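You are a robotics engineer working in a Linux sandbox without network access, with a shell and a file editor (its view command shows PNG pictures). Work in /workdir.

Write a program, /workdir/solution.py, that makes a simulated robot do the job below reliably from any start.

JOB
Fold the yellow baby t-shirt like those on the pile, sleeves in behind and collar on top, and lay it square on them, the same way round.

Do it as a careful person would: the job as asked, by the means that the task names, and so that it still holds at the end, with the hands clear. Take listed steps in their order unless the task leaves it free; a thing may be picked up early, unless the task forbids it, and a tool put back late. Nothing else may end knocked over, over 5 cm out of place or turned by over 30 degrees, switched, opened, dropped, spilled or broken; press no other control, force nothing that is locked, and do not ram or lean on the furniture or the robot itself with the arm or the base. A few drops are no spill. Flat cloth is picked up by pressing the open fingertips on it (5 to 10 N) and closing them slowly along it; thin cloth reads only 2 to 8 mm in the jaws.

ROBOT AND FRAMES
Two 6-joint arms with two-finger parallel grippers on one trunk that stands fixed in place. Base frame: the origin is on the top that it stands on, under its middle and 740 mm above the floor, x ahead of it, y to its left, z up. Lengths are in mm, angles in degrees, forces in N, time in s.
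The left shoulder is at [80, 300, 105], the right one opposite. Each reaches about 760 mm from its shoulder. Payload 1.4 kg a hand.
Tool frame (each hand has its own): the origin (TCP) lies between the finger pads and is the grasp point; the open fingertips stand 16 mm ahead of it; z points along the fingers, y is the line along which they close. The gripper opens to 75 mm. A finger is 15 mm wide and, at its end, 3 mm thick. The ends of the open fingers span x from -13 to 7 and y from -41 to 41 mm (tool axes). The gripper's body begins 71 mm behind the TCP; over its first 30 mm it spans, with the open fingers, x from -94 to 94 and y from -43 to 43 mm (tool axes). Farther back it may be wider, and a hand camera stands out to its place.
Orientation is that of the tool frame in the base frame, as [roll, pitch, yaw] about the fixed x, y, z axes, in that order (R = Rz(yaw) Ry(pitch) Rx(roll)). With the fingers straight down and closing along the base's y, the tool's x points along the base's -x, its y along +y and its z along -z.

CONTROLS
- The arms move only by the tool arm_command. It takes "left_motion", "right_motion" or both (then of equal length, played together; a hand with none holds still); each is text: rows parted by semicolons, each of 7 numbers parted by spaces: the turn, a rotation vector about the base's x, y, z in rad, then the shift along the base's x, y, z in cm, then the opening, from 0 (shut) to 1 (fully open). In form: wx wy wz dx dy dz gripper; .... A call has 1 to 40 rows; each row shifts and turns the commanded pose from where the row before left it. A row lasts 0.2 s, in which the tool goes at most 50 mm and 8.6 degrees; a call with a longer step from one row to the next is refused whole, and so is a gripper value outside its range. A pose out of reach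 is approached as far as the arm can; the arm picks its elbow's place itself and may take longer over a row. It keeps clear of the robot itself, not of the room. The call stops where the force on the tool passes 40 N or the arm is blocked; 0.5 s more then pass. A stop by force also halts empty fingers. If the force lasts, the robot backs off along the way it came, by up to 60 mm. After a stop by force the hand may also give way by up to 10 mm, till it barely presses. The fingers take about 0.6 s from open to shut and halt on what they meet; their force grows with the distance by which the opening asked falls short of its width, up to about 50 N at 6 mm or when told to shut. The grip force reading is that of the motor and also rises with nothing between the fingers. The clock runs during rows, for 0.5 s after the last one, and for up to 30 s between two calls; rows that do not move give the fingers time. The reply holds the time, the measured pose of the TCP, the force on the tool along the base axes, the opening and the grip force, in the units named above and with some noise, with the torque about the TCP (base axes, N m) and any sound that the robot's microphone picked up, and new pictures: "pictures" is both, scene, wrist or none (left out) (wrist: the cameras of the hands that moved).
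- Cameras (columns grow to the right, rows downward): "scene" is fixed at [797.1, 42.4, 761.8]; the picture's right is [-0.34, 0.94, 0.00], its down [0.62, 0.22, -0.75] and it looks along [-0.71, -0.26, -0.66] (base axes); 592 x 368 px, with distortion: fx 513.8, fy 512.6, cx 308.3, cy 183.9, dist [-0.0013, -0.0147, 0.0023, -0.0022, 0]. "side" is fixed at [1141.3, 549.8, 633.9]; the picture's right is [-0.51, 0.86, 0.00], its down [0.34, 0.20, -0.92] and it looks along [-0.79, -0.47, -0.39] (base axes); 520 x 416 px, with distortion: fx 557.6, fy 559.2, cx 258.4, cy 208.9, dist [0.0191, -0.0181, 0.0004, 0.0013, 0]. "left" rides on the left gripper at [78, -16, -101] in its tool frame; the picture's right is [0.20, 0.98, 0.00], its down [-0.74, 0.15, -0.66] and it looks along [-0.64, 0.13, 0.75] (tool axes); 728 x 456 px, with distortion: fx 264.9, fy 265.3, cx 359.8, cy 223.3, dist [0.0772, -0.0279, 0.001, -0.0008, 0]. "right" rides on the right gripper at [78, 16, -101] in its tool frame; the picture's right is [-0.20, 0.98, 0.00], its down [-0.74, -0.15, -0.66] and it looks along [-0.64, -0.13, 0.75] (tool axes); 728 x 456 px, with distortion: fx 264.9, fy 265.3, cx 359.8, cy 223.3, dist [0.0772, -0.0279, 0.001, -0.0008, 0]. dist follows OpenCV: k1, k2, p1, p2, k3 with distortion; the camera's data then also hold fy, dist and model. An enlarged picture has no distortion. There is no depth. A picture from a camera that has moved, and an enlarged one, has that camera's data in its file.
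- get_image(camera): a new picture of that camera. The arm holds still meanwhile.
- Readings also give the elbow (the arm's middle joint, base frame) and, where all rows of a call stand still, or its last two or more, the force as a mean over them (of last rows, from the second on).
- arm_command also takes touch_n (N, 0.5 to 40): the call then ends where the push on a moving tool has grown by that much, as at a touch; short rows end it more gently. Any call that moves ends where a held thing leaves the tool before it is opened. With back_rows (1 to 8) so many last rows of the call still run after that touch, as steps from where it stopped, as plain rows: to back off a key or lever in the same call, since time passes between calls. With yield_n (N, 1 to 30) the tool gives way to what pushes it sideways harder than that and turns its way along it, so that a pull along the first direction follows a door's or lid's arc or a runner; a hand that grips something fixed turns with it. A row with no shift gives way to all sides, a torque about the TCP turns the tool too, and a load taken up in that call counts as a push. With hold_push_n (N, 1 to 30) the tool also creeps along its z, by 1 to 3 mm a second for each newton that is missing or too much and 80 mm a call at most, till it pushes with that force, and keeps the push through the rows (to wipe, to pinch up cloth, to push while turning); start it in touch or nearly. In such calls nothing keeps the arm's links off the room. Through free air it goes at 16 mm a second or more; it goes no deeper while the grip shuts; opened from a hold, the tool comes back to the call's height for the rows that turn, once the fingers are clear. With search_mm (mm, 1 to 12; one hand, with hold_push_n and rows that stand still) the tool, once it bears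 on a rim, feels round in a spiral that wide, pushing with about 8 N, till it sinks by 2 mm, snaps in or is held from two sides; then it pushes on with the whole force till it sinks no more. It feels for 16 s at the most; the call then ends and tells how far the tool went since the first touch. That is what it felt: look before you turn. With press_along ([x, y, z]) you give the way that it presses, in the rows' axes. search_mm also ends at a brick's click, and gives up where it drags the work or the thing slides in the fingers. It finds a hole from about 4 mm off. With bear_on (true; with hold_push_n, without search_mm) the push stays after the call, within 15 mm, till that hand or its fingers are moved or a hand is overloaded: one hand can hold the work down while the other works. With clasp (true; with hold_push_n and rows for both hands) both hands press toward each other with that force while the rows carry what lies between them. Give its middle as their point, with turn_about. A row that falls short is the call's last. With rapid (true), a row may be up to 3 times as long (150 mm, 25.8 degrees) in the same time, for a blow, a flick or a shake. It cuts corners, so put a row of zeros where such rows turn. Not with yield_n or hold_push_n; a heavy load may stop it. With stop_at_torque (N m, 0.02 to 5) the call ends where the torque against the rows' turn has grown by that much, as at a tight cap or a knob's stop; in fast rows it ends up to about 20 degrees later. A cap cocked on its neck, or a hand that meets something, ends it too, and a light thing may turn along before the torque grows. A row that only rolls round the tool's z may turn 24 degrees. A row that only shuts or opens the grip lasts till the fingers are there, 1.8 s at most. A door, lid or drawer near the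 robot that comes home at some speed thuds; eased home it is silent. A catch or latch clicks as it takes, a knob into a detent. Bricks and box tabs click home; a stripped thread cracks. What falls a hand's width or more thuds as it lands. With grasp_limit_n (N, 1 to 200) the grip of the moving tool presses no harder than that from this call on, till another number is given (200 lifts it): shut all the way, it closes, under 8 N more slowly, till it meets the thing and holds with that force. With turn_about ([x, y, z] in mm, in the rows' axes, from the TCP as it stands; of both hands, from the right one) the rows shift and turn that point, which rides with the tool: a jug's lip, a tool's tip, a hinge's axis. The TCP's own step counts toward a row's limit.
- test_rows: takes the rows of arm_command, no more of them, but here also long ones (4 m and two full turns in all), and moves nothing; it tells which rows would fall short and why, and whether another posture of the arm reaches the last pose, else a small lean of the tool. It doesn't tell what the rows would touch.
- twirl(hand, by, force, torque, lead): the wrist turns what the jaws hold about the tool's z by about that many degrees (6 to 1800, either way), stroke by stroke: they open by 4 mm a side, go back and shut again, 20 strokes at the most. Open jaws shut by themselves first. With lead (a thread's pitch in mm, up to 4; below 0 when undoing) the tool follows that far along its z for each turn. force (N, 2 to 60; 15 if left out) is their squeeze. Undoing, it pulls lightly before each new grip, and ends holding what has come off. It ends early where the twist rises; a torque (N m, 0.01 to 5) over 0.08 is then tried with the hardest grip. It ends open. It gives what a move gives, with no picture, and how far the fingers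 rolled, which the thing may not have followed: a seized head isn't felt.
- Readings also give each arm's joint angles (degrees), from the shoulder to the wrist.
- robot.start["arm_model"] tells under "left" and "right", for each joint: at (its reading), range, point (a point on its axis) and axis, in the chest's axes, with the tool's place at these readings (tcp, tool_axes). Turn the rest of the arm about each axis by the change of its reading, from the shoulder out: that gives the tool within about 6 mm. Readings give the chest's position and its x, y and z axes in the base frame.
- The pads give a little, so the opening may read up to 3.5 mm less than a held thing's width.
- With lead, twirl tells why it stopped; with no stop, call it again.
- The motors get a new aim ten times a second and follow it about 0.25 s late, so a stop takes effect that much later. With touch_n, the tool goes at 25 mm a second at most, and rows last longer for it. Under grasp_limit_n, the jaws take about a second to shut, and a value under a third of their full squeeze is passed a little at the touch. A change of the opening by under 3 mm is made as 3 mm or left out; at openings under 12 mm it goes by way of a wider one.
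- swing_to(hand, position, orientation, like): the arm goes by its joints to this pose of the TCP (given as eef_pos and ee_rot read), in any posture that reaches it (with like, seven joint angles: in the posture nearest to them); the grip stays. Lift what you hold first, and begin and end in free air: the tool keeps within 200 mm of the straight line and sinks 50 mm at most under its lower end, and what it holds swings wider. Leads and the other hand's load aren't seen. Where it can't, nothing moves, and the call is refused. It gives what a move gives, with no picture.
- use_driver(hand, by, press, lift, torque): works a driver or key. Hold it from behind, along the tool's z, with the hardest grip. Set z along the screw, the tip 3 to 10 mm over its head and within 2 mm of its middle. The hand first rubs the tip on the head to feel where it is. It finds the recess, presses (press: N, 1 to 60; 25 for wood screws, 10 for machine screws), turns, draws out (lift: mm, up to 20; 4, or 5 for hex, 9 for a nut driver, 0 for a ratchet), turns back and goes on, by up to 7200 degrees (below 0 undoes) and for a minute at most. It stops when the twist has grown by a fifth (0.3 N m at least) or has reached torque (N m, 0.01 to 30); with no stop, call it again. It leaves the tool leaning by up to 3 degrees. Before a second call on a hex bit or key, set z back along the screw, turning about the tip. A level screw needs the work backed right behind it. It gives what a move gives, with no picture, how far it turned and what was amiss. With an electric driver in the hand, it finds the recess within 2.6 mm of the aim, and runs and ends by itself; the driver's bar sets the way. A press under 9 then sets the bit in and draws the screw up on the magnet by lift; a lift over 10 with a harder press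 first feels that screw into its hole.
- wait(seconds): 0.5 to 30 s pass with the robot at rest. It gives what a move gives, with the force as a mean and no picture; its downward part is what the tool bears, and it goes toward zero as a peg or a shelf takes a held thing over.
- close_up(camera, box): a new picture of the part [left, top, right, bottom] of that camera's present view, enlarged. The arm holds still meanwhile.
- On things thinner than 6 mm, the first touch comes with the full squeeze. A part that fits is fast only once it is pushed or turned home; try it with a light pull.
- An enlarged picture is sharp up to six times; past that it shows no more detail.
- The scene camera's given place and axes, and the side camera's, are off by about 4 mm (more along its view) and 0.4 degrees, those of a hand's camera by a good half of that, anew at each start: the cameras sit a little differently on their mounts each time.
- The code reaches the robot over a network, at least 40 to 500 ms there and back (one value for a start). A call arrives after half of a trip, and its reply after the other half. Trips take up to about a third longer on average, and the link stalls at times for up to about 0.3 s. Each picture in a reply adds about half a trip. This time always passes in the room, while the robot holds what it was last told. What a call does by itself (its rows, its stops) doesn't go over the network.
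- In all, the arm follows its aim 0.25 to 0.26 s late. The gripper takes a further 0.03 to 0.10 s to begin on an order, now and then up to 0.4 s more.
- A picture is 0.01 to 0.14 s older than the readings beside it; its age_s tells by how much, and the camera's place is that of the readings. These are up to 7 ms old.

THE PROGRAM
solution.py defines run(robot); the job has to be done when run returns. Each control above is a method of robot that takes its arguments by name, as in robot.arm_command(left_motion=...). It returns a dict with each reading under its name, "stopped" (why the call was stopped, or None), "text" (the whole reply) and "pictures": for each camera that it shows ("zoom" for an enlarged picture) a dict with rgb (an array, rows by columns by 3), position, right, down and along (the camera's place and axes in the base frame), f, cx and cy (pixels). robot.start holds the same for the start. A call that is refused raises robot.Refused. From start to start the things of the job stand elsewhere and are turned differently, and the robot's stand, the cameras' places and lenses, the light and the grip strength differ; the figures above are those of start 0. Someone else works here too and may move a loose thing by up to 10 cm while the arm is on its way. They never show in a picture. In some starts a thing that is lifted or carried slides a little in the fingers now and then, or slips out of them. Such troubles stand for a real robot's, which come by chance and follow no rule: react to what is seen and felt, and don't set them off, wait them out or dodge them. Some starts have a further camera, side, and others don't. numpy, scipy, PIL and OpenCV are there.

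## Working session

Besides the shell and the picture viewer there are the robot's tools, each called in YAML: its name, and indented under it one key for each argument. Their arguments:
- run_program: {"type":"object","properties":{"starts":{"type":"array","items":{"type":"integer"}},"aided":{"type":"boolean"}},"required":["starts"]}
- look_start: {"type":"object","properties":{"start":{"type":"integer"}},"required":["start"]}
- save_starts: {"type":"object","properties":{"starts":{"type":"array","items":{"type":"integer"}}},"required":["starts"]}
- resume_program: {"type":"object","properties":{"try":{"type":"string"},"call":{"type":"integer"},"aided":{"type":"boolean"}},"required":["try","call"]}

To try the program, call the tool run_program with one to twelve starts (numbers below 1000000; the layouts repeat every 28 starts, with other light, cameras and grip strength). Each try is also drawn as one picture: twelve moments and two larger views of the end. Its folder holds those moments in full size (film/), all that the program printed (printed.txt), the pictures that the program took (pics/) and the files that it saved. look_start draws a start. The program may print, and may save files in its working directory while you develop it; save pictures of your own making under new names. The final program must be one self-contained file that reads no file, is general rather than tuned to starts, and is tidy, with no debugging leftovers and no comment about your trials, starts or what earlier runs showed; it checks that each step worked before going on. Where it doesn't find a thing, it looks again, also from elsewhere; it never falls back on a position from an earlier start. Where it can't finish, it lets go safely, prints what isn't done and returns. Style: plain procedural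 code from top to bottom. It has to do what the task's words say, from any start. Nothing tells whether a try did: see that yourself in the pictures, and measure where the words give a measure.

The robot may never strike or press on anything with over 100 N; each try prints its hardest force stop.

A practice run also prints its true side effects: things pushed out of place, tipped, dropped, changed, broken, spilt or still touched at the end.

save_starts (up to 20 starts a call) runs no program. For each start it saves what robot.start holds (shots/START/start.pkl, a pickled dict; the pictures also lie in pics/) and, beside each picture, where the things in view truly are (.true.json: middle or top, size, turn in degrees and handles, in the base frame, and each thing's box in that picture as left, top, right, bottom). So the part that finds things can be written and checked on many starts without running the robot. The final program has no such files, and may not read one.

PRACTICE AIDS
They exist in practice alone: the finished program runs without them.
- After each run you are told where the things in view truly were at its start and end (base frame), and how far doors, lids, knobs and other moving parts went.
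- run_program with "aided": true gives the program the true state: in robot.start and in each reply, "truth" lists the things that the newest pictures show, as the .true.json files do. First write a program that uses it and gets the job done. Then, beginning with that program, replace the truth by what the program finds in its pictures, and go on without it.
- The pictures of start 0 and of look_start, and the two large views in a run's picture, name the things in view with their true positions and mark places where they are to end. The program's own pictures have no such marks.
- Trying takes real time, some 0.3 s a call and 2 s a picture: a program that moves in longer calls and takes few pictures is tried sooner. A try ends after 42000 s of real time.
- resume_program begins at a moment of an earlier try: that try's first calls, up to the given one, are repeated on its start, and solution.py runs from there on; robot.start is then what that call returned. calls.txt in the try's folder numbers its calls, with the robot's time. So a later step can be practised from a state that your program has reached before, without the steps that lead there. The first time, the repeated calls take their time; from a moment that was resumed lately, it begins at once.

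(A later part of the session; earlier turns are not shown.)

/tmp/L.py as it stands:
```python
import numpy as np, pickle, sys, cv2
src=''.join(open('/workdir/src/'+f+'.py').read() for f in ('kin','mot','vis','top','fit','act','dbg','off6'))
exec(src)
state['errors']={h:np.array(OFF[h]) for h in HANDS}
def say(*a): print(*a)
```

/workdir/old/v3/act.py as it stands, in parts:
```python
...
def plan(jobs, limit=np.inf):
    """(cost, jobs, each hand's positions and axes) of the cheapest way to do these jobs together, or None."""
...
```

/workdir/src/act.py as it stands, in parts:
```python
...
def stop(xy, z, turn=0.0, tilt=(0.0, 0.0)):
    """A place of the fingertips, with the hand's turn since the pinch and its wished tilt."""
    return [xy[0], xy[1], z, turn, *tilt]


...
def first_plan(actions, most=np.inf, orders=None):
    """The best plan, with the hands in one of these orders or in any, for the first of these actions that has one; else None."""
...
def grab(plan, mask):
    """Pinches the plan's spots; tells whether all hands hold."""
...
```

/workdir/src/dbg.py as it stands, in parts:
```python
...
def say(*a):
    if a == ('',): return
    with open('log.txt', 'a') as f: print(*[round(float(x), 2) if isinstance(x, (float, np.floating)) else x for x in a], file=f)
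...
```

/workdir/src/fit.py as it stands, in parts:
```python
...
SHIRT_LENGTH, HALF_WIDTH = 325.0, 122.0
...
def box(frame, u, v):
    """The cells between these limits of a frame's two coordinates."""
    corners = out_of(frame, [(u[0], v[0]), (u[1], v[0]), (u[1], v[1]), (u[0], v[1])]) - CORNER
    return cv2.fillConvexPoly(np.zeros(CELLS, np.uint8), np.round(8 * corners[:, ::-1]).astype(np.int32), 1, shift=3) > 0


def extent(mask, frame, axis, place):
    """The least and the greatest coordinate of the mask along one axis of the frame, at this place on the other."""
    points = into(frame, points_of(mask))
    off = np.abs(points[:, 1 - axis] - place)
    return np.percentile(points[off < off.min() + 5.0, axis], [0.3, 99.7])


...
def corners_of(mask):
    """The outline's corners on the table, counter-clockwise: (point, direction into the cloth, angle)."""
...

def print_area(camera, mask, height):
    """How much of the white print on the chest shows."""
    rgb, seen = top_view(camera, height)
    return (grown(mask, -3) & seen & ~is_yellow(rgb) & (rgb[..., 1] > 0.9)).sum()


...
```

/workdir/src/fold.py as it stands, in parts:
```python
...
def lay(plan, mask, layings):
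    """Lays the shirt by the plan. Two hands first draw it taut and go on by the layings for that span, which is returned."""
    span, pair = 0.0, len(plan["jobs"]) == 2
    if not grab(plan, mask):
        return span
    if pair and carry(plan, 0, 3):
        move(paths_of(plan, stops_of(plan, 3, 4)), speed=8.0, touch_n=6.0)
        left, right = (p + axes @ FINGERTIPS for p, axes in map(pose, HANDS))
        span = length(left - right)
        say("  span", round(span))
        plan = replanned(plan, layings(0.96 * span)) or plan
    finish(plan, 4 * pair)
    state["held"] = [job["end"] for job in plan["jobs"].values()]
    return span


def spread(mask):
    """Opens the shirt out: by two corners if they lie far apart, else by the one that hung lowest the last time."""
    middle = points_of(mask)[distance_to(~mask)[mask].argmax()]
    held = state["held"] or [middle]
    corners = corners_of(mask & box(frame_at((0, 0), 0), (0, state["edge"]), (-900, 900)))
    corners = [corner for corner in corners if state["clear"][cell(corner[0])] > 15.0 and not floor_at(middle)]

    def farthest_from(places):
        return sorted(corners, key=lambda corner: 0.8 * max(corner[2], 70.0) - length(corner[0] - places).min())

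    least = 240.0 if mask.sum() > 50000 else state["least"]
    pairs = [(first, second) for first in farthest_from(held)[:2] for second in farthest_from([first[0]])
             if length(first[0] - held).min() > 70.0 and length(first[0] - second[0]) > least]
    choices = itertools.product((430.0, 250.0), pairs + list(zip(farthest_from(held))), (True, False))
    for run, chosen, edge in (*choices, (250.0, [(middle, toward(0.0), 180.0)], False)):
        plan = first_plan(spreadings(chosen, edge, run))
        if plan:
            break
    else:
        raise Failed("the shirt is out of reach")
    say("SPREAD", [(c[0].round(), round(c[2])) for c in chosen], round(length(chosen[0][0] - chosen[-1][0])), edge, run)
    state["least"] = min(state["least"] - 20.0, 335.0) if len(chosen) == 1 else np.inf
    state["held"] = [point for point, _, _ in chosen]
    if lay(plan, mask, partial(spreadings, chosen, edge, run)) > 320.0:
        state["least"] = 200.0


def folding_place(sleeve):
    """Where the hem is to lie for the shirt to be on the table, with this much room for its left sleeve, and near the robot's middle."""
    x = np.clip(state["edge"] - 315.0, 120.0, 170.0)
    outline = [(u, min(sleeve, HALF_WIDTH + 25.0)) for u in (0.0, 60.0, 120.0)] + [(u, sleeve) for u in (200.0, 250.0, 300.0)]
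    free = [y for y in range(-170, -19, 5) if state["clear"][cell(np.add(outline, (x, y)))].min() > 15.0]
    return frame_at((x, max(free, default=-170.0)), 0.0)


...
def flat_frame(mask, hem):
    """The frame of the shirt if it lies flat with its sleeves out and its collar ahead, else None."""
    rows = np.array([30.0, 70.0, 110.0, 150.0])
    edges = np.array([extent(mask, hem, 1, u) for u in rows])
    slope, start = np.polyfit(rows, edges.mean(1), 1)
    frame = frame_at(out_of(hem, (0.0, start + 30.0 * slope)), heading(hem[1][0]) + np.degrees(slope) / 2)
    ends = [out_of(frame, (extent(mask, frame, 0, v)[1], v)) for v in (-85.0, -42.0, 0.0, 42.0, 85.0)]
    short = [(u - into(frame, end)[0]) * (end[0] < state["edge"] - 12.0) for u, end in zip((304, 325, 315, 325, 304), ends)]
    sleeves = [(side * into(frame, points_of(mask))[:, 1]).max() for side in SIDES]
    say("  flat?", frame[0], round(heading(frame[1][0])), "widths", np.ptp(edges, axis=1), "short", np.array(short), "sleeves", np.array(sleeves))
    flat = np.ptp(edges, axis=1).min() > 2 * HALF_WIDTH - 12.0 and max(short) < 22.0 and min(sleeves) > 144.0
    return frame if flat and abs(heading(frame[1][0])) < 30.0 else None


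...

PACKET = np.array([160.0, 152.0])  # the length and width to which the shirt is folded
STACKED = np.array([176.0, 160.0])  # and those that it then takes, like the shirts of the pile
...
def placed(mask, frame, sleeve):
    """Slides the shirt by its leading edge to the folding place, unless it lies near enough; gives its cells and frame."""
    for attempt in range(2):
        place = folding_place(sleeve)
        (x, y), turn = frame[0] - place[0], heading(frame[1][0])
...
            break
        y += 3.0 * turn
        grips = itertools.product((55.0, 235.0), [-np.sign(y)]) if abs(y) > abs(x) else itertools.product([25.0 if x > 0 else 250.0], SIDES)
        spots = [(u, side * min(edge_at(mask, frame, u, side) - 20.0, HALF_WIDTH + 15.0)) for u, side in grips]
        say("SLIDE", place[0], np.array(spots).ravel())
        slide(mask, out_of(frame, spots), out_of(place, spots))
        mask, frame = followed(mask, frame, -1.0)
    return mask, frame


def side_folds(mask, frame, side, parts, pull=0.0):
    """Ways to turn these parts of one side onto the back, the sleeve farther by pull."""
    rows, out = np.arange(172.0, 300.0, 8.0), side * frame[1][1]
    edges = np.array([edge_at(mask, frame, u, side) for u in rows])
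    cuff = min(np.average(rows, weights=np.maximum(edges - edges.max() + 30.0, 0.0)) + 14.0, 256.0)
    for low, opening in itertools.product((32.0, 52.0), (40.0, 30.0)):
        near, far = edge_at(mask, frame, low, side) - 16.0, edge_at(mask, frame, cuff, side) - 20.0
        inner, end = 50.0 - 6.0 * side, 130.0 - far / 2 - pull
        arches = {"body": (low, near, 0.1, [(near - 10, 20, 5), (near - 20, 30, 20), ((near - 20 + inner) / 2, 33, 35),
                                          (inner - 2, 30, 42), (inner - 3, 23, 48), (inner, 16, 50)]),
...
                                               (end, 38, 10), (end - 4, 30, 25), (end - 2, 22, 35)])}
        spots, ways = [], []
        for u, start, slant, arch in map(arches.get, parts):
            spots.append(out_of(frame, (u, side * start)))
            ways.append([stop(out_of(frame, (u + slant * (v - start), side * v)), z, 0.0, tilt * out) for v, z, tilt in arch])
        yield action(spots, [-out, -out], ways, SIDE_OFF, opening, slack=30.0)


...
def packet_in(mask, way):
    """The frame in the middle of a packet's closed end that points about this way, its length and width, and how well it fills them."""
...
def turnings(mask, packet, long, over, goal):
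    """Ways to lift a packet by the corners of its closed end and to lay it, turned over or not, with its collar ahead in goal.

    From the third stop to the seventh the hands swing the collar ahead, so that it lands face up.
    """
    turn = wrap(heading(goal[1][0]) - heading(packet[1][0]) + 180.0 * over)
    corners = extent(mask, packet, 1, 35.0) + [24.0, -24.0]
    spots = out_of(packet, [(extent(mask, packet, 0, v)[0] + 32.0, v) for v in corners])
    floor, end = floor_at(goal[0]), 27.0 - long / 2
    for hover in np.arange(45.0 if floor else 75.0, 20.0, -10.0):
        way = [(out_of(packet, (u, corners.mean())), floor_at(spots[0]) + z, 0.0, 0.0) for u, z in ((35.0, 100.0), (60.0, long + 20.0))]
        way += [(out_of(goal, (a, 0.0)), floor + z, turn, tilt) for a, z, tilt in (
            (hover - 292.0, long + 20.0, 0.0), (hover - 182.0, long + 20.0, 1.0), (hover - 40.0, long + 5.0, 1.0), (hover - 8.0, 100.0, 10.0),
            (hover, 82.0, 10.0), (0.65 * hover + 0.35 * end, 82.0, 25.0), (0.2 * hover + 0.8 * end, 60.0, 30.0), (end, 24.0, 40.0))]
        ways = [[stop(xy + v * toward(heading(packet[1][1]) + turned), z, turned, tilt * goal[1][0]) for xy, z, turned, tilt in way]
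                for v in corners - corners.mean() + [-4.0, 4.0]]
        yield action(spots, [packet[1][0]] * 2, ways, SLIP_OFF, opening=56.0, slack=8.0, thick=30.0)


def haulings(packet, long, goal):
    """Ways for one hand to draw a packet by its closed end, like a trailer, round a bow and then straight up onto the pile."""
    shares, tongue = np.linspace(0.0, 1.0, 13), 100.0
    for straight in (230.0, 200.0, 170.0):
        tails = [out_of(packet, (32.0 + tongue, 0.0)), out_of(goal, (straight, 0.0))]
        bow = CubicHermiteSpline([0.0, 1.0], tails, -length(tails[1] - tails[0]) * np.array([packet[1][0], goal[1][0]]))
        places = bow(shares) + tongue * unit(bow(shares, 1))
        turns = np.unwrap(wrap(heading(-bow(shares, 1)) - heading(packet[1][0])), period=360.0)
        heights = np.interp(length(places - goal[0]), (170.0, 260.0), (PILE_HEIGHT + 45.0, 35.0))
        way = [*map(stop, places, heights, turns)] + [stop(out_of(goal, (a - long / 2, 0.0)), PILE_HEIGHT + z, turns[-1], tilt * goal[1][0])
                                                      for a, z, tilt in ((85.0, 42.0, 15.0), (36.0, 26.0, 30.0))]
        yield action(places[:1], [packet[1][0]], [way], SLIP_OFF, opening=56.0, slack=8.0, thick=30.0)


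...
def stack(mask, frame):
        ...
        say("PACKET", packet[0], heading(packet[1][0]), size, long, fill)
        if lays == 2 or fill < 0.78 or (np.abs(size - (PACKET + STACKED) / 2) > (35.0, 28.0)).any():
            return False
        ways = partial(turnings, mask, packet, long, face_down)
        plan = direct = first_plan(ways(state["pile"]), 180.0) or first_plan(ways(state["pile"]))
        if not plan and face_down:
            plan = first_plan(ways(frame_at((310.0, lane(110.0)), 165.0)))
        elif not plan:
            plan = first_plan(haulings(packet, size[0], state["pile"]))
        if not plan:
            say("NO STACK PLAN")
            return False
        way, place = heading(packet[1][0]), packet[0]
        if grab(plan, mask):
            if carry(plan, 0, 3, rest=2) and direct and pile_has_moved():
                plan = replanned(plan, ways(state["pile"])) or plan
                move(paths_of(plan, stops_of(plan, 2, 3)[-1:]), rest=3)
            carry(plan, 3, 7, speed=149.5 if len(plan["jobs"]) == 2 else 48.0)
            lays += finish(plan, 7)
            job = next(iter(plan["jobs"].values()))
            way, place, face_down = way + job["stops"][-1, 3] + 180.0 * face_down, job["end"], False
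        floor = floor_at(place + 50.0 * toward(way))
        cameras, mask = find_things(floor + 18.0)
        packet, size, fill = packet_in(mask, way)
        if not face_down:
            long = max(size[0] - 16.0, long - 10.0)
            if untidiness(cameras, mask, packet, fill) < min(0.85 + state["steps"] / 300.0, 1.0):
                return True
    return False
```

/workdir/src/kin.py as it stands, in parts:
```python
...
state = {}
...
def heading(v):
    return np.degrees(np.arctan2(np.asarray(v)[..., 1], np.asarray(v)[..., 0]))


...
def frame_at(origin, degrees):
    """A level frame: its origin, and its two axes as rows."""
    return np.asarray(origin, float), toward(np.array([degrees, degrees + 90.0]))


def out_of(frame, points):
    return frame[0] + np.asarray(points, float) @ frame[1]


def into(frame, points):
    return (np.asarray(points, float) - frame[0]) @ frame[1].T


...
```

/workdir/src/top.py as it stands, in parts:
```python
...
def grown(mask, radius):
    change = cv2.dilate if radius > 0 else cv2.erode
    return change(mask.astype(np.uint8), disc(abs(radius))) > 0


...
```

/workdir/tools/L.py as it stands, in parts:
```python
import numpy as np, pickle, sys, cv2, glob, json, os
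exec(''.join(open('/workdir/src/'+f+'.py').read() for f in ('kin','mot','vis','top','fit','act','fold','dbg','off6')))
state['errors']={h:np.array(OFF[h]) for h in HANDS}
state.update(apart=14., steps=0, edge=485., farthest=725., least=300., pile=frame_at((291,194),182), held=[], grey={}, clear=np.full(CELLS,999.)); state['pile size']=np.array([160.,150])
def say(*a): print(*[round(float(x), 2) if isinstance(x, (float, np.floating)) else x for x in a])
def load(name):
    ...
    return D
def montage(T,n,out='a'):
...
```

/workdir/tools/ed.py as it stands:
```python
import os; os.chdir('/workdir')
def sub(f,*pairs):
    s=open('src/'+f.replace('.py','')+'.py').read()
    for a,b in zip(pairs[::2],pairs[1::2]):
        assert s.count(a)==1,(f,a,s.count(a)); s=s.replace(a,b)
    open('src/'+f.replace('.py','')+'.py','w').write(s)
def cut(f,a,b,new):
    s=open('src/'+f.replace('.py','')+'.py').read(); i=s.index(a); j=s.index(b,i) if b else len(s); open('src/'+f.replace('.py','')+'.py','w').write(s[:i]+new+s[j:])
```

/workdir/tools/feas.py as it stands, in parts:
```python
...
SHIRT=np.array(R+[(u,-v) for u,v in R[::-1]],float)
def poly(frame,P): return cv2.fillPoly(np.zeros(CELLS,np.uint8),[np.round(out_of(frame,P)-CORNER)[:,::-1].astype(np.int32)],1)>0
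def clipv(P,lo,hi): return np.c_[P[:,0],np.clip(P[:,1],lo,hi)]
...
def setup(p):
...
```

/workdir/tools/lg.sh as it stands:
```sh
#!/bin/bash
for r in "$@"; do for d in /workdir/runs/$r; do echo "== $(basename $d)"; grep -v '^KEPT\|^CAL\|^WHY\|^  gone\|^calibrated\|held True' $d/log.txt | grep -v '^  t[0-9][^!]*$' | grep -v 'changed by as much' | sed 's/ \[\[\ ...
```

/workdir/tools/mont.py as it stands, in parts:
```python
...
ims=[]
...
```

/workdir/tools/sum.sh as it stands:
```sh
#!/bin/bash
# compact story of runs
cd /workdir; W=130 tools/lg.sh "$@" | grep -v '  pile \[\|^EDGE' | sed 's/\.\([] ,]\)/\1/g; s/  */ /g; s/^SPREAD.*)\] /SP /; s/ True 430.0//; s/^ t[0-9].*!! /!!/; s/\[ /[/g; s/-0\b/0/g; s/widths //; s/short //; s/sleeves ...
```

View /workdir/view/a.png

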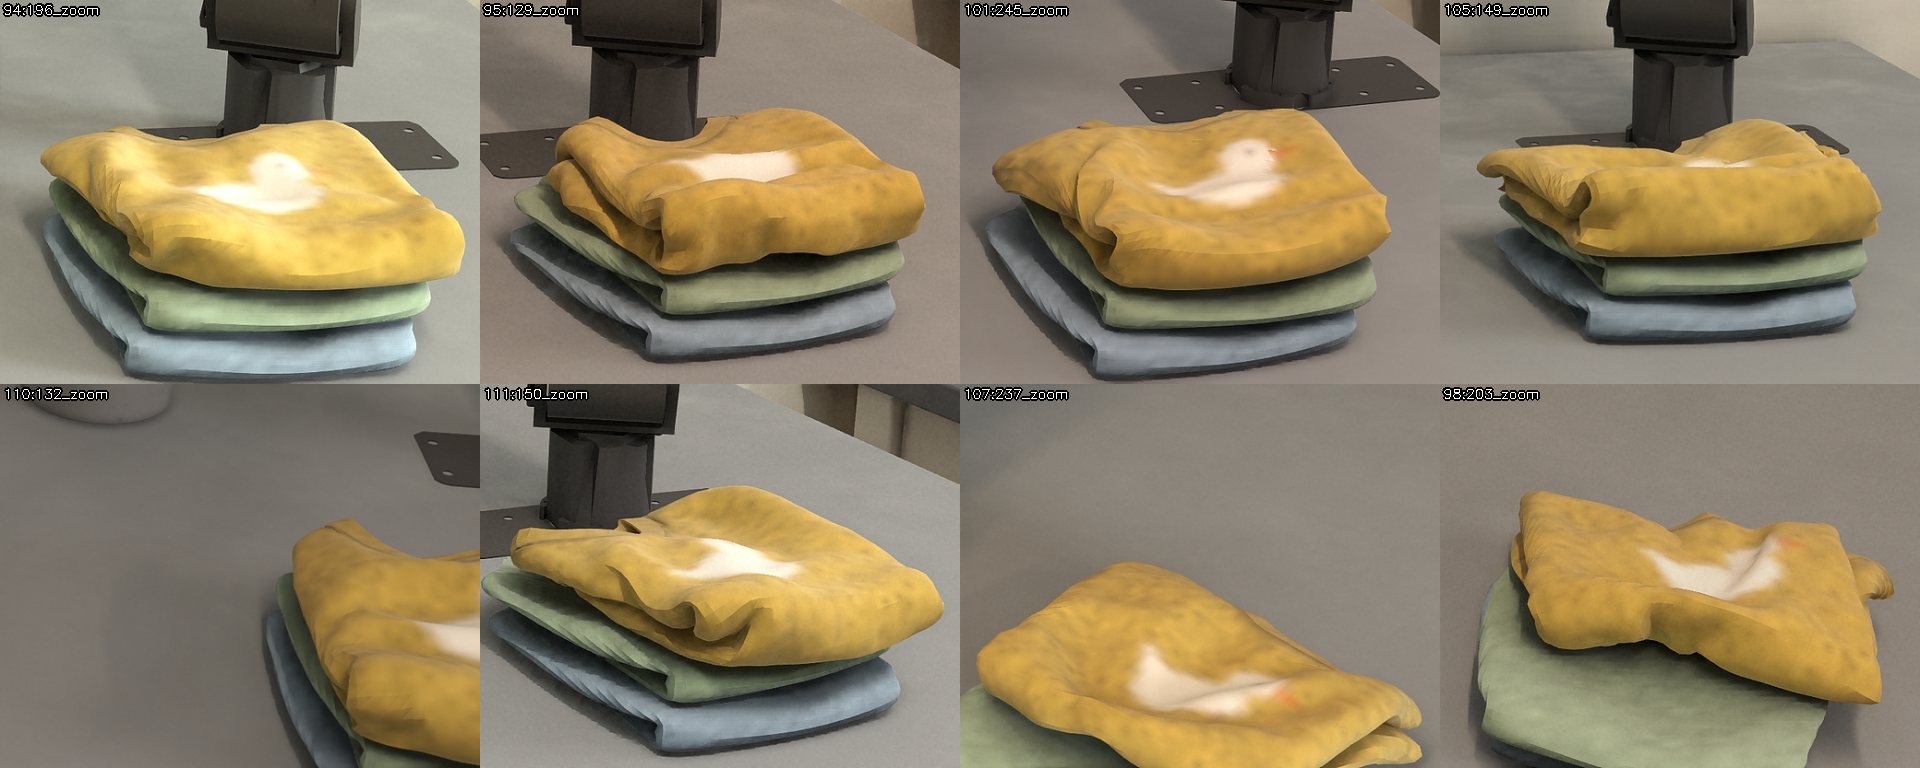

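```bash
cd /workdir; for s in 068_start91 068_start98 068_start107 066_start63 066_start75; do echo == $s; grep '  pile \[' runs/$s/log.txt | awk 'NR%5==1' | tr '\n' ';' | sed 's/  pile //g'; echo; awk '/KEPT.*stack/{n++} n==2' runs/$s/log.txt | head -22 | grep -v 'n1[0-9] l\|gone' | cut -c1-170; done; cat /tmp/recal.txt | cut -c1-110 | awk '{print $1,$2,$3,$4,$5,$6,$7,$8}' | tr '\n' ';'
```

```text
== 068_start91
[ 122. -559.] 0.37 [164. 154.];[ 121. -560.] 1.13 [164. 153.];[ 122. -560.] 1.37 [164. 153.];[ 122. -560.] 0.76 [164. 153.];[ 123. -560.] 1.2 [164. 153.];
KEPT top24_stack t 668.5 area 26484 cost 3 [[[242, -81, 15], [277, 20, 2], [293, -32, 17], [286, -39, 15]], [228, -44, 2], 42]
  t675.7 real3390 n2 r [390 -76  51] lag[ 4  1 -2] F[-1  0  1] w56.0/0  
  t676.8 real3393 n2 r [393 -76   7] lag[ 4  2 -2] F[-1  0  1] w56.0/0  
  t679.6 real3417 n10 r [381 -73  -1] lag[-7  2 -5] F[ 5  1 11] w4.8/9 PUSH 
  t682.1 real3440 n9 r [ 409 -174   35] lag[2 0 2] F[4 1 1] w4.5/7  
  t684.4 real3463 n8 r [ 456 -414   36] lag[-2  1  0] F[-5  1 -1] w4.5/7  
  t689.6 real3514 n22 r [  70 -563   69] lag[ 1  2 -1] F[1 0 0] w4.5/8  
  t691.3 real3526 n5 r [  31 -567  131] lag[5 6 1] F[2 2 0] w36.2/0  
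  held True
END 24 3537
== 068_start98
[ 186. -504.] 6.83 [159. 150.];[ 187. -503.] 6.41 [159. 150.];[ 186. -502.] 6.73 [159. 150.];[ 185. -504.] 6.64 [159. 150.];[ 159. -502.] -0.34 [159. 150.];
KEPT top17_stack t 423.6 area 23104 cost 4 [[[252, -128, 10], [296, 12, 5], [303, -40, 6], [316, -59, 5]], [267, -42, 2], 49]
  t430.0 real1989 n2 r [387 -84  52] lag[ 3  2 -3] F[-1  0  1] w56.1/0  
  t431.1 real1994 n2 r [391 -82   8] lag[ 2  1 -3] F[0 0 1] w56.1/0  
  t433.8 real2029 n10 r [375 -76  -4] lag[-6  2 -5] F[ 4 -1 11] w6.5/9 PUSH 
  t436.1 real2055 n8 r [ 412 -160   35] lag[-1  0  2] F[4 1 1] w3.7/53  
  t438.4 real2081 n8 r [ 486 -363   38] lag[ 1 -2  0] F[-5  1 -1] w3.7/52  
  t443.5 real2151 n22 r [ 148 -512   68] lag[0 3 0] F[-1 -1  2] w3.7/52  
  t445.2 real2170 n5 r [ 114 -517  130] lag[0 4 3] F[ 1  2 -1] w35.7/0  
  held True
RESULT [-30.  -7.  15. -12.] faults [104. 127. 168.  34.  21.  23.  93.  29.  79.]
KEPT top18_end t 453.1 area 20771 cost None [[[258, -435, 30], [268, -556, 19], [229, -514, 53], [204, -510, 45]], [283, -510, 7], 85]
PACKET [ 139. -517.] 4.09 [138. 162.] 138.08 0.93
SPREAD [(array([ 212., -516.]), 180)] 0 False 250.0
KEPT top19_spread t 462.9 area 25913 cost 20 [[[258, -435, 30], [268, -556, 19], [229, -514, 53], [204, -510, 45]], [283, -510, 7], 85]
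== 068_start107
[  96. -520.] -0.5 [162. 151.];[  97. -519.] -1.61 [161. 151.];[  98. -519.] -2.53 [160. 152.];[  96. -519.] -1.05 [162. 152.];
KEPT top18_stack t 527.2 area 23487 cost 3 [[[261, -113, 7], [281, -13, 2], [306, 7, 28], [280, -46, 16]], [247, -23, 2], 46]
  t534.4 real2554 n2 r [392 -75  52] lag[ 3  1 -3] F[0 1 1] w55.9/0  
  t535.6 real2559 n2 r [396 -73   7] lag[ 1  1 -3] F[-1  0  1] w55.9/0  
  t538.8 real2597 n10 r [381 -70  -5] lag[-7  1 -5] F[ 2  1 10] w4.5/49 PUSH 
  t541.6 real2633 n10 r [ 403 -172   36] lag[-1  0  1] F[5 1 1] w4.3/50  
  t543.9 real2664 n8 r [ 429 -394   37] lag[-2 -1 -1] F[-5  1 -1] w4.3/50  
  t549.0 real2732 n22 r [  50 -517   65] lag[ 0 -2  3] F[ 0  2 -2] w4.2/49  
  t550.7 real2748 n5 r [  14 -521  129] lag[2 3 3] F[ 1  1 -1] w36.3/0  
  held True
RESULT [-14.  -2.   5.  -5.] faults [38. 60. 73. 28.  2. 26. 61. 91. 74.]
KEPT top19_end t 559.0 area 24130 cost None [[[179, -465, 39], [175, -585, 25], [139, -589, 52], [153, -527, 49]], [184, -542, 21], 78]
END 18 2767
== 066_start63
[ 122. -558.] -0.42 [163. 153.];[ 122. -560.] 0.22 [163. 153.];[ 122. -559.] 0.89 [163. 154.];
KEPT top14_stack t 421.3 area 29704 cost 3 [[[223, -70, 10], [289, 15, 11], [296, 22, 14], [273, -34, 6]], [203, -28, 2], 38]
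  t430.1 real2383 n2 r [371 -70  50] lag[ 6  3 -1] F[1 2 2] w56.2/0  
  t431.6 real2387 n2 r [377 -68   7] lag[ 5  3 -3] F[-1  0  1] w56.2/0  
  t434.6 real2412 n10 r [366 -64  -1] lag[-7  4 -5] F[ 0 -1  8] w4.4/14 PUSH 
  t437.4 real2439 n9 r [ 395 -168   37] lag[3 3 0] F[ 3  1 -1] w4.2/12  
  t439.7 real2461 n6 r [ 448 -347   37] lag[-2  1 -1] F[-5  1 -1] w3.9/12  
  t445.7 real2525 n25 r [  66 -563   67] lag[4 3 1] F[-1  0  1] w3.9/12  
  t447.8 real2546 n5 r [  33 -567  130] lag[2 6 2] F[2 3 0] w36.1/0  
  held True
RESULT [-12.  10.   4.   3.] faults [ 72.  51.  27.  43.  24. 123.   7.]
KEPT top15_end t 456.8 area 27160 cost None [[[203, -526, 38], [188, -607, 42], [174, -620, 53], [167, -568, 45]], [220, -560, 22], 83]
PACKET [  48. -568.] 3.55 [177. 168.] 166.79 0.91
== 066_start75
[ 136. -540.] 3.01 [162. 152.];[ 136. -540.] 3.05 [162. 152.];[ 136. -540.] 3.6 [162. 152.];
KEPT top15_stack t 406.4 area 26026 cost 3 [[[245, -68, 4], [265, 7, 3], [262, -23, 1], [246, -106, 5]], [204, -21, 2], 36]
  t412.5 real2416 n2 r [375 -68  52] lag[ 5  3 -3] F[0 1 0] w56.4/0  
  t413.5 real2419 n2 r [381 -64   8] lag[ 4  2 -4] F[0 0 2] w56.4/0  
  t416.1 real2450 n10 r [369 -60  -3] lag[-7  2 -5] F[-1 -2  7] w4.1/56 PUSH 
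  t418.5 real2485 n9 r [ 399 -159   36] lag[1 1 1] F[4 2 0] w3.8/56  
  t420.2 real2510 n6 r [ 452 -326   37] lag[-2 -1  0] F[-4  1 -1] w3.8/55  
  t425.8 real2577 n25 r [  79 -546   68] lag[3 2 0] F[ 1  2 -1] w3.6/56  
  t427.4 real2592 n5 r [  45 -551  131] lag[3 4 1] F[ 2  1 -1] w36.0/0  
  held True
RESULT [  4.  -8.   8. -15.] faults [ 58.  61.  27.  45.  52. 102.  29.]
KEPT top16_end t 435.2 area 24614 cost None [[[194, -515, 48], [191, -596, 45], [187, -566, 44], [182, -475, 49]], [222, -556, 23], 79]
PACKET [  55. -548.] -2.31 [174. 155.] 169.66 0.91
061_start28 True [61] 1.0 [56] 1.0 [ 2.;061_start29 True [63] 1.0 [52] 1.0 [ 1.;061_start32 True [64] 1.0 [65] 1.0  ;061_start33 True [58] 1.0 [53] 0.98 [ 1.;061_start35 True [49] 1.0 [54] 1.0  ;061_start37 True [61] 1.0 [47] 0.94 [ 1.;061_start39 True [61] 1.0 [53] 1.0 [ 0.;061_start42 True [44] 1.0 [48] 1.0 [0. 3.;061_start46 True [59] 1.0 [51] 1.0 [ 3.;061_start47 True [53] 1.0 [53] 1.0 [-2. -7.;061_start50 True [65] 1.0 [50] 1.0 [ 1.;061_start54 True [65] 1.0 [56] 1.0 [ 2.;066_start57 True [63] 1.0 [54] 1.0 [ 2.;066_start60 True [65] 1.0 [60] 1.0 [ 1.;066_start61 True [54] 1.0 [58] 0.98  ;066_start63 True [52] 1.0 [57] 1.0 [-2. -8.;066_start65 True [58] 0.94 [49] 0.94 [ 4.;066_start66 True [63] 0.95 [53] 0.98 [ 1.;066_start67 True [63] 1.0 [56] 1.0 [ 3.;066_start68 True [52] 0.95 [56] 1.0 [ 1.;066_start75 True [52] 1.0 [56] 1.0 [-2. -5.;066_start79 True [46] 1.0 [56] 1.0 [3. 6.;066_start80 True [56] 0.98 [52] 1.0 [ 1.;066_start83 True [63] 1.0 [53] 1.0 [ 2.;068_start101 True [66] 1.0 [60] 1.0 [ 2.;068_start105 True [63] 1.0 [58] 0.98 [-1. 0.;068_start107 True [37, 37, 37, 37, 37, 37,;068_start110 True [62] 1.0 [61] 1.0 [ 1.;068_start111 True [64] 1.0 [51] 1.0 [ 0.;068_start84 True [60] 0.98 [23, 63] 1.0 ;068_start88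 True [64] 1.0 [62] 1.0 [ 0.;068_start91 True [55] 1.0 [59] 0.98 [-1. -2.;068_start94 True [60] 1.0 [52] 0.93 [ 0.;068_start95 True [66] 1.0 [56] 1.0 [ 1.;068_start96 True [52] 0.95 [55] 0.98 [-2. -5.;068_start98 True [43] 1.0 [46] 1.0 [-1. -1.;
```

```bash
cd /workdir; for s in 101 107 98; do C=5000 tools/sum.sh 068_start$s | sed 's/SIDE.*//'; done; python3 tools/mont.py view/a.png 7 285 $(ls runs/068_start101/top*.png | head -14)  $(ls runs/068_start107/top*.png | head -11) $(ls runs/068_start98/top*.png | head -10)
```

```text
== 068_start101
SP 0;MISSED right;SP 0;SP 0;SP 359; span 401;SP 390; span 402;HEM [416 -157] -178 up direct 196; span 209;SP 373; span 379;SP 307; span 299;SP 0;SP 399; span 406;SP 401; span 400; flat? [406 -136] -179 [247 247 248 251] [72 93 83 95 73] [208 201];HEM [406 -136] -180 turn 199; span 207; flat? [307 21] -88 [246 247 247 249] [-2 -4 -8 -7 -11] [154 175];HEM [307 21] -89 direct 199; span 211; flat? [169 -126] 0 [248 249 250 252] [0 0 0 0 0] [165 177];

== 068_start107
SP 0; held False;SP 0;SP 377;MISSED right;MISSED right;MISSED right;SP 0;SP 0;SP 355; span 377;SP 257; span 282;!!left ;SP 336; span 370; flat? [403 -103] -167 [246 245 241 284] [95 116 118 137 106] [182 164];HEM [402 -102] -160 turn 197; span 216; flat? [308 16] -92 [250 249 249 250] [-2 6 -14 0 -14] [163 154];HEM [308 16] -90 direct 201; span 210; flat? [179 -92] 1 [241 238 244 248] [-5 1 -12 7 -11] [160 157];

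== 068_start98
SP 0;SP 0;MISSED right;MISSED right;MISSED right;SP 0;SP 329; span 397;SP 404;MOVED;SP 419; span 401;SP 408; span 403;HEM [409 -105] -177 up direct 200; span 212; flat? [167 -44] -2 [238 246 245 246] [-7 -8 -12 -11 -11] [198 151];SLIDE [170 -80] [55 -104 235 -127]; edges [178 -77] -1.2 [124 127 128 131 181 209 153] [120 123 123 122 150 149 127];
```

View /workdir/view/a.png

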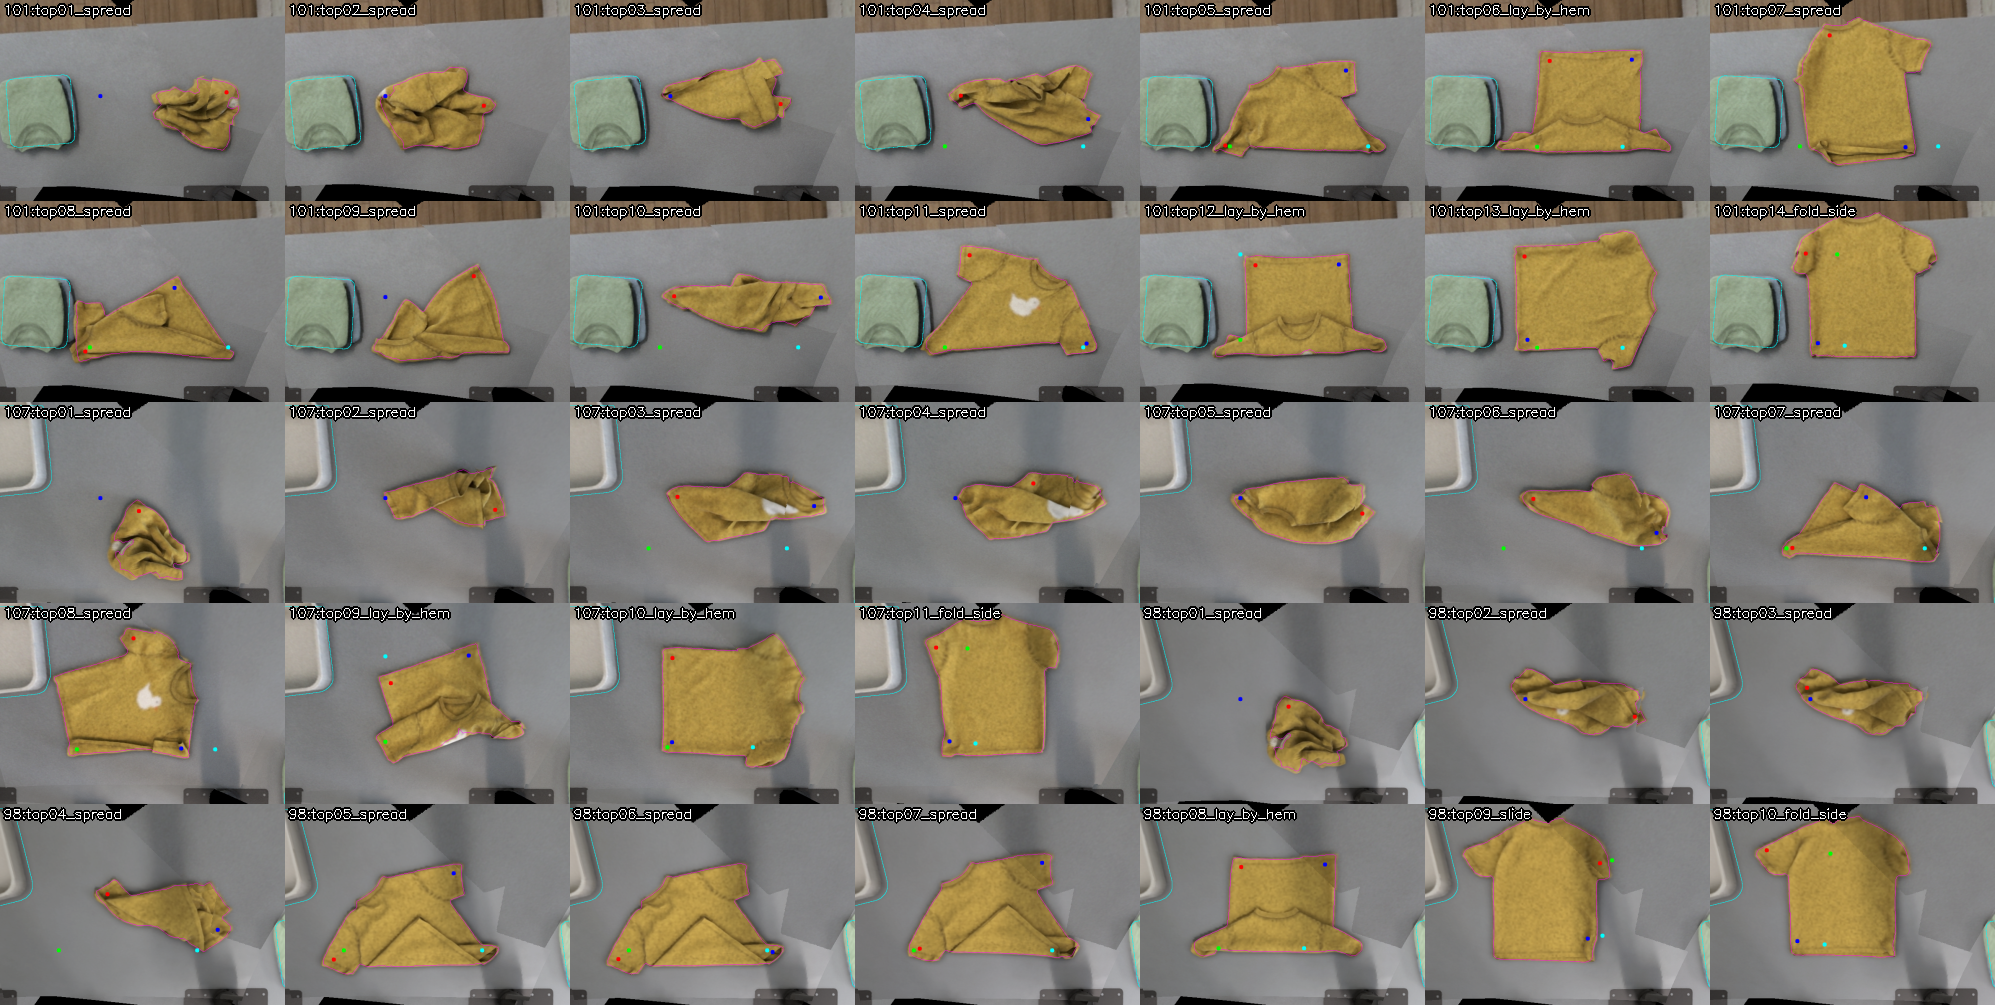

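```bash
cd /workdir; for d in runs/066* runs/068*; do echo -n "${d#*start}: "; grep 'KEPT.*_end' $d/log.txt | sed 's/.*, //; s/]//' | tr '\n' ' '; echo -n '| '; done; cat > /tmp/e.py <<'EOF'
exec(open('/workdir/tools/ed.py').read())
sub('fit','def print_area(','''def neck_in(mask, frame):
    """How far beside the axis of the hem's frame the middle between the collar's two points lies."""
    ends = ndimage.grey_closing([extent(mask, frame, 0, v)[1] for v in np.arange(-84.0, 85.0, 2.0)], 13)
    peaks = 2.0 * ends[7:-7] - ends[:-14] - ends[14:]
    return 2.0 * np.argmax(peaks[:-42] + peaks[42:]) - 28.0


def print_area(''')
sub('fold',
'''    return frame if flat and abs(heading(frame[1][0])) < 30.0 else None''',
'''    way = heading(frame[1][0]) + heading((SHIRT_LENGTH, 0.8 * neck_in(mask, frame)))
    say("  edges", frame[0], round(way, 1), "neck")
    return frame_at(frame[0], way) if flat and abs(way) < 30.0 else None''',
'''    for attempt in range(2):
        place = folding_place(sleeve)''','''    for slack in (1.0, 1.6):
        place = folding_place(sleeve)''',
'''if max(frame[0][0] - 125.0, x + 8.0) > 0.0 and x < 15.0 and min(-38.0 - place[0][1], -18.0) < y < 12.0 and abs(turn) < 7.0:''',
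'''if max(frame[0][0] - 125.0, x + 8.0) > 0.0 and max(x / 15.0, -y / 21.0, y / 12.0, abs(turn) / 9.0) < slack:''',
'PACKET = np.array([160.0, 152.0])','PACKET = np.array([166.0, 152.0])',
'27.0 - long / 2','35.0 - long / 2','np.arange(45.0 if floor else 75.0, 20.0, -10.0)','np.arange(55.0 if floor else 85.0, 20.0, -10.0)',
'max(size[0] - 16.0, long - 10.0)','max(size[0] - 8.0, long - 5.0)',
'def haulings(packet, long, goal):','def haulings(packet, goal):','haulings(packet, size[0], state["pile"])','haulings(packet, state["pile"])',
'out_of(goal, (straight, 0.0))','out_of(goal, (straight, 12.0))',
'''stop(out_of(goal, (a - long / 2, 0.0)), PILE''','''stop(out_of(goal, (a, 6.0)), PILE''','((85.0, 42.0, 15.0), (36.0, 26.0, 30.0))','((-12.0, 42.0, 15.0), (-62.0, 26.0, 30.0))',
'50.0 - 6.0 * side','51.0 - 5.0 * side','"sleeve": (cuff, far, 0.03, [(far - 12, 22, 0), (far - 24, 34, 0), ((far - 24 + end) / 2, 32 + 0.15 * (far - end), 0),\n                                               (end',
'"sleeve": (cuff, far, slant, [(far - 12, 22, 0), (far - 24, 34, 0), ((far - 24 + end) / 2, 32 + 0.15 * (far - end), 0),\n                                                (end',
'inner, end = 51.0 - 5.0 * side, 130.0 - far / 2 - pull','inner, end, slant = 51.0 - 5.0 * side, 130.0 - far / 2 - pull, np.interp(far, (140.0, 175.0), (0.04, 0.15))',
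'''    if not grab(plan, mask):
        return span
''','''    if not grab(plan, mask):
        state["held"] = state["held"] if state["moved"] else [job["spot"] for job in plan["jobs"].values()]
        return span
''','''    state["held"] = [point for point, _, _ in chosen]
''','',
'corners_of(mask & box(','corners_of(grown(grown(mask, -5), 5) & box(')
EOF
python3 /tmp/e.py; sed -i 's/haulings(packet,[^,]*,/haulings(packet,/' tools/hf.py; cat tools/hf.py | head -20; timeout 400 python3 tools/tf.py 0 3 4 10 11 21 24 7; timeout 100 python3 tools/hf.py
```

```text
57: 79 | 60: 98 89 | 61: | 63: 38 83 108 | 65: 80 | 66: 95 89 87 88 | 67: 105 93 94 | 68: 78 77 77 | 75: 36 79 79 | 79: | 80: 83 | 83: 96 87 | 101: 78 | 105: 83 | 107: 46 78 | 110: 84 | 111: 93 82 | 84: | 88: 86 | 91: 42 | 94: 89 79 | 95: 87 | 96: 87 89 | 98: 49 85 | exec(open('/workdir/tools/feas.py').read())
for p in [p for p in PILES if p[2]<0]:
  setup(p)
  for dh in (-10,0,10):
    g=frame_at((310.0, lane(110.0)), 165.0+dh); mask=box(g,(-90,90),(-80,80)); packet,size,fill=packet_in(mask,165.)
    plan=first_plan(haulings(packet,state['pile']))
    if plan:
        for h,j in plan['jobs'].items():
            P,A=plan['routes'][h]; m=j['marks']; y=A[:,:,1]*np.sign(A[PINCH,:2,1]@j['inward']); tw=wrap(heading(y)-heading(j['inward'])-j['stops'][:,3])
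            print(p[0],h,round(plan['cost']),tw[m],j['stops'][-1,3].round())
    else: print(p[0],None)
 0 [265 149  90] | h 55 c 77 [17 10 12  5] [109 143  63  19] 1s | h 55 c 76 [16  9 14  5] [109 143  73  19] 9s | h 55 c 83 [17  9 16  5] [109 143  85  19] 9s
 3 [320 184  92] | h 55 c101 [21 13 11  5] [108 142  63  19] 1s | h 55 c111 [20 14 14  5] [108 142  73  19] 4s | h 55 c110 [20 12 16  5] [108 143  85  19] 7s
 4 [232 225  95] | h 55 c134 [18 13 11 10] [110 146  63  20] 6s | h 55 c125 [18 12 13 12] [110 146  73  20] 27s | h 55 c134 [18 14 13 13] [110 145  85  20] 1s
 7 [ 125 -557  -89] | h 85 c 58 [19  9  7  4] [109 142  63  19] 26s | h 85 c 60 [19 10  8  4] [109 142  74  19] 1s | h 85 c 66 [19 12  8  4] [109 142  86  19] 1s
10 [223 217  90] | h 55 c133 [15 12 10 15] [110 146  63  20] 0s | h 55 c140 [16 12 11 15] [110 146  74  20] 0s | h 55 c145 [16 14 14 17] [110 146  85  20] 0s
11 [244 263  98] | h 55 c138 [21 15  9  7] [110 146  62  20] 1s | h 55 c145 [21 16 11 10] [110 146  73  20] 0s | h 55 c152 [23 16 14  8] [110 146  85  20] 0s
21 [306 208  90] | h 55 c106 [19 12 12  5] [108 142  62  19] 0s | h 55 c114 [19 13 14  5] [108 143  73  19] 0s | h 55 c120 [20 13 17  5] [108 143  85  19] 0s
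24 [276 258  96] | h 55 c116 [23 13 10  6] [109 144  62  20] 0s | h 55 c124 [22 18 13  6] [109 144  73  20] 0s | h 55 c129 [23 15 16  6] [109 144  85  20] 0s
7 right 2 [4. 4. 4. 4. 4. 4. 4. 4. 4. 4. 4. 4. 4. 5. 5. 7.] -154.0
7 right 3 [3. 3. 3. 3. 3. 3. 3. 4. 4. 4. 4. 4. 4. 4. 4. 6.] -164.0
7 right 3 [2. 2. 1. 1. 1. 1. 1. 1. 1. 1. 2. 2. 2. 2. 3. 4.] -174.0
14 right 4 [ 1.  1.  0. -0. -0. -1. -1. -1. -1. -1. -0.  0.  1.  1.  2.  3.] -147.0
14 right 4 [ 1.  1.  0.  0.  0. -0. -0. -1. -1. -1.  0.  1.  1.  2.  2.  3.] -157.0
14 right 3 [-1. -1. -1. -1. -2. -2. -2. -3. -3. -2. -2. -1. -1. -0.  0.  1.] -167.0
19 right 3 [1. 1. 1. 0. 0. 0. 0. 0. 0. 0. 0. 0. 1. 1. 2. 4.] -151.0
19 right 3 [1. 1. 1. 0. 0. 0. 0. 0. 0. 0. 0. 0. 1. 1. 2. 4.] -161.0
19 right 3 [1. 1. 0. 0. 0. 0. 0. 0. 0. 0. 0. 0. 1. 1. 2. 4.] -171.0
```

```bash
cd /workdir; for d in runs/068* runs/066*; do echo -n "${d#*start}: "; grep '  pile ' $d/log.txt | awk '{if(n){printf "after %s %s %s | ",$2$3,$4,$5; n=0}} /now/{printf "before %s; %s; ",last,$0; n=1} {last=$2$3" "$4" "$5}' | sed 's/\.\([] ,0-9]\)/.\1/g; s/  pile //g; s/\[1[56][0-9]\.//g'; echo; done
```

```text
101: before [277.151.] 175.68 ; now [280. 151.] 176.35 [22305, 3411, 3834]; 
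105: before [309.207.] 179.68 ; now [312. 210.] -179.48 [624, 2967, 0]; 
107: 
110: before [331.161.] -178.74 ; now [332. 160.] -177.21 [9254, 2162, 0]; 
111: before [256.258.] -172.76 ; now [259. 260.] -176.12 [6566, 4893, 0]; after now[249. 259.] -174.2 | before now[259. 260.] -176.12; now [249. 259.] -174.2 [5420, 2783, 0]; 
84: 
88: before [235.226.] -174.24 ; now [235. 227.] -170.94 [0, 4605, 440]; after [235.225.] -174.06  | 
91: 
94: before [226.217.] -179.72 ; now [227. 219.] -179.51 [24537, 4858, 2253]; after now[228. 219.] -178.14 | before now[227. 219.] -179.51; now [228. 219.] -178.14 [24255, 9172, 2056]; 
95: before [247.264.] -171.64 ; now [251. 268.] -174.98 [2321, 5472, 0]; 
96: before [231.156.] 174.92 ; now [233. 161.] 172.12 [25329, 3978, 3674]; after now[204. 161.] 179.08 | before now[233. 161.] 172.12; now [204. 161.] 179.08 [25268, 1960, 3569]; after [197.152.] -179.4  | 
98: 
57: before [279.183.] -173.35 ; now [278. 184.] -174.07 [17863, 9372, 4362]; 
60: before [236.225.] -174.06 ; now [233. 226.] -172.88 [23863, 12536, 8827]; after now[235. 227.] -177.86 | before now[233. 226.] -172.88; now [235. 227.] -177.86 [20731, 18731, 10696]; 
61: 
63: 
65: before [292.193.] -179.75 ; now [292. 196.] -179.21 [3634, 18394, 3713]; after [292.192.] 179.6  | 
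66: before [228.219.] -179.62 ; now [226. 223.] -178.22 [24865, 19344, 4282]; after now[227. 221.] -178.97 | before now[226. 223.] -178.22; now [227. 221.] -178.97 [25306, 16544, 5770]; after now[227. 224.] -178.12 | before now[227. 221.] -178.97; now [227. 224.] -178.12 [25254, 16777, 2625]; after now[228. 221.] -178.56 | before now[227. 224.] -178.12; now [228. 221.] -178.56 [25149, 22969, 7648]; after [229.222.] -177.53  | 
67: before [247.265.] -171.43 ; now [247. 268.] -172.01 [21015, 20541, 1847]; after now[247. 266.] -172.61 | before now[247. 268.] -172.01; now [247. 266.] -172.61 [19231, 22741, 10010]; after now[248. 268.] -175.84 | before now[247. 266.] -172.61; now [248. 268.] -175.84 [22482, 15184, 1544]; after [249.266.] -171.49  | 
68: before [233.157.] 173.29 ; now [237. 162.] 175.58 [24046, 14247, 7213]; after now[237. 160.] 172.87 | before now[237. 162.] 175.58; now [237. 160.] 172.87 [19976, 10489, 6649]; after now[233. 164.] 173.12 | before now[237. 160.] 172.87; now [233. 164.] 173.12 [19863, 11422, 6669]; after [228.162.] 170.44  | 
75: 
79: 
80: before [283.260.] -173.64 ; now [284. 261.] -173.57 [6585, 14137, 845]; 
83: before [255.258.] -174.14 ; now [256. 258.] -174.18 [14644, 18341, 1315]; after now[256. 256.] -174.88 | before now[256. 258.] -174.18; now [256. 256.] -174.88 [13316, 21676, 4426]; 
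```

```bash
cd /workdir; cat > tools/tf2.py <<'EOF'
import os; os.environ['OPENBLAS_NUM_THREADS']='1'
exec(open('/workdir/tools/feas.py').read())
from multiprocessing import Pool
def one(p):
    setup([0,*p]); state['edge']=max(state['edge'],425)
    fr=frame_at((np.clip(state['edge']-315,120,170),-35),0); long=166; P=np.c_[np.maximum(SHIRT[:,0],325-long),clipv(SHIRT,-76,76)[:,1]]
    mask=poly(fr,P); packet,size,fill=packet_in(mask,0.0); goal=state['pile']; out=''
    for over in (True,False):
        if not over: mask=box(goal,(-83,90),(-78,78)); packet,size,fill=packet_in(mask,p[2]+90.)
        plan=first_plan(turnings(mask,packet,long,over,goal))
        if not plan: out+='  none  '; continue
        J=list(plan['jobs'].values()); m=J[0]['marks']; S=np.mean([j['stops'] for j in J],0)
        out+='%3d/%-4d'%(into(goal,S[m[7],:2])[0]+.5,plan['cost'])
    return out
X=eval(os.environ.get('X','(170,185,200,215,370)')); Y=(110,160,220,300); H=eval(os.environ.get('H','90'))
with Pool(2) as P:
    R=P.map(one,[(x,y,H) for x in X for y in Y],1)
for i,x in enumerate(X): print(x,' | '.join(R[4*i:4*i+4]))
EOF
time timeout 550 python3 tools/tf2.py; grep -A6 'pile now \[204' runs/068_start96/log.txt | cut -c1-170
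```

```text
170  55/54   55/50   |  45/125  45/164  |   none    none   |   none   25/210 
185  25/53   55/47   |  55/110  55/120  |   none    none   |  25/174  35/180 
200   none   55/54   |  55/84   55/93   |  35/157  35/175  |  45/214  55/205 
215   none   55/54   |  55/85   55/99   |  45/136  45/178  |  55/179  55/162 
370   none   55/116  |  55/129  55/139  |  55/144  55/169  |  55/197   none  
  pile now [204. 161.] 179.08 [25268, 1960, 3569]
  t405.1 real2171 n4 l [479 180 213] lag[ 2  3 -4] F[-5 -1 -4] w6.3/26 | r [470  86 211] lag[ 2 -1 -1] F[2 2 2] w7.3/20  
  t407.0 real2201 n4 l [195 205 129] lag[-5  4 -3] F[ 0 -1  1] w6.3/26 | r [187 108 124] lag[-6  2  5] F[3 3 1] w7.3/19  
  t408.9 real2231 n5 l [278 203  71] lag[ 2 -1 -4] F[-2  0 -1] w6.3/26 | r [275 106  69] lag[-4 -3  2] F[-3 -2 -1] w7.3/19  
  t411.0 real2262 n5 l [317 195 126] lag[-2  3 -3] F[ 1  0 -1] w36.0/0 | r [312 105 133] lag[-6 -6  0] F[-3 -2 -1] w35.7/0  
  held True
  t415.6 real2273 n18 l [291 307 376] lag[ 2 -3 -4] F[ 1  0 -2] w0.0/43 | r [ 206 -565  325] lag[ 2 -3  3] F[ 1 -1  3] w0.0/44  
real	0m18.141s
user	0m34.336s
sys	0m0.132s
```

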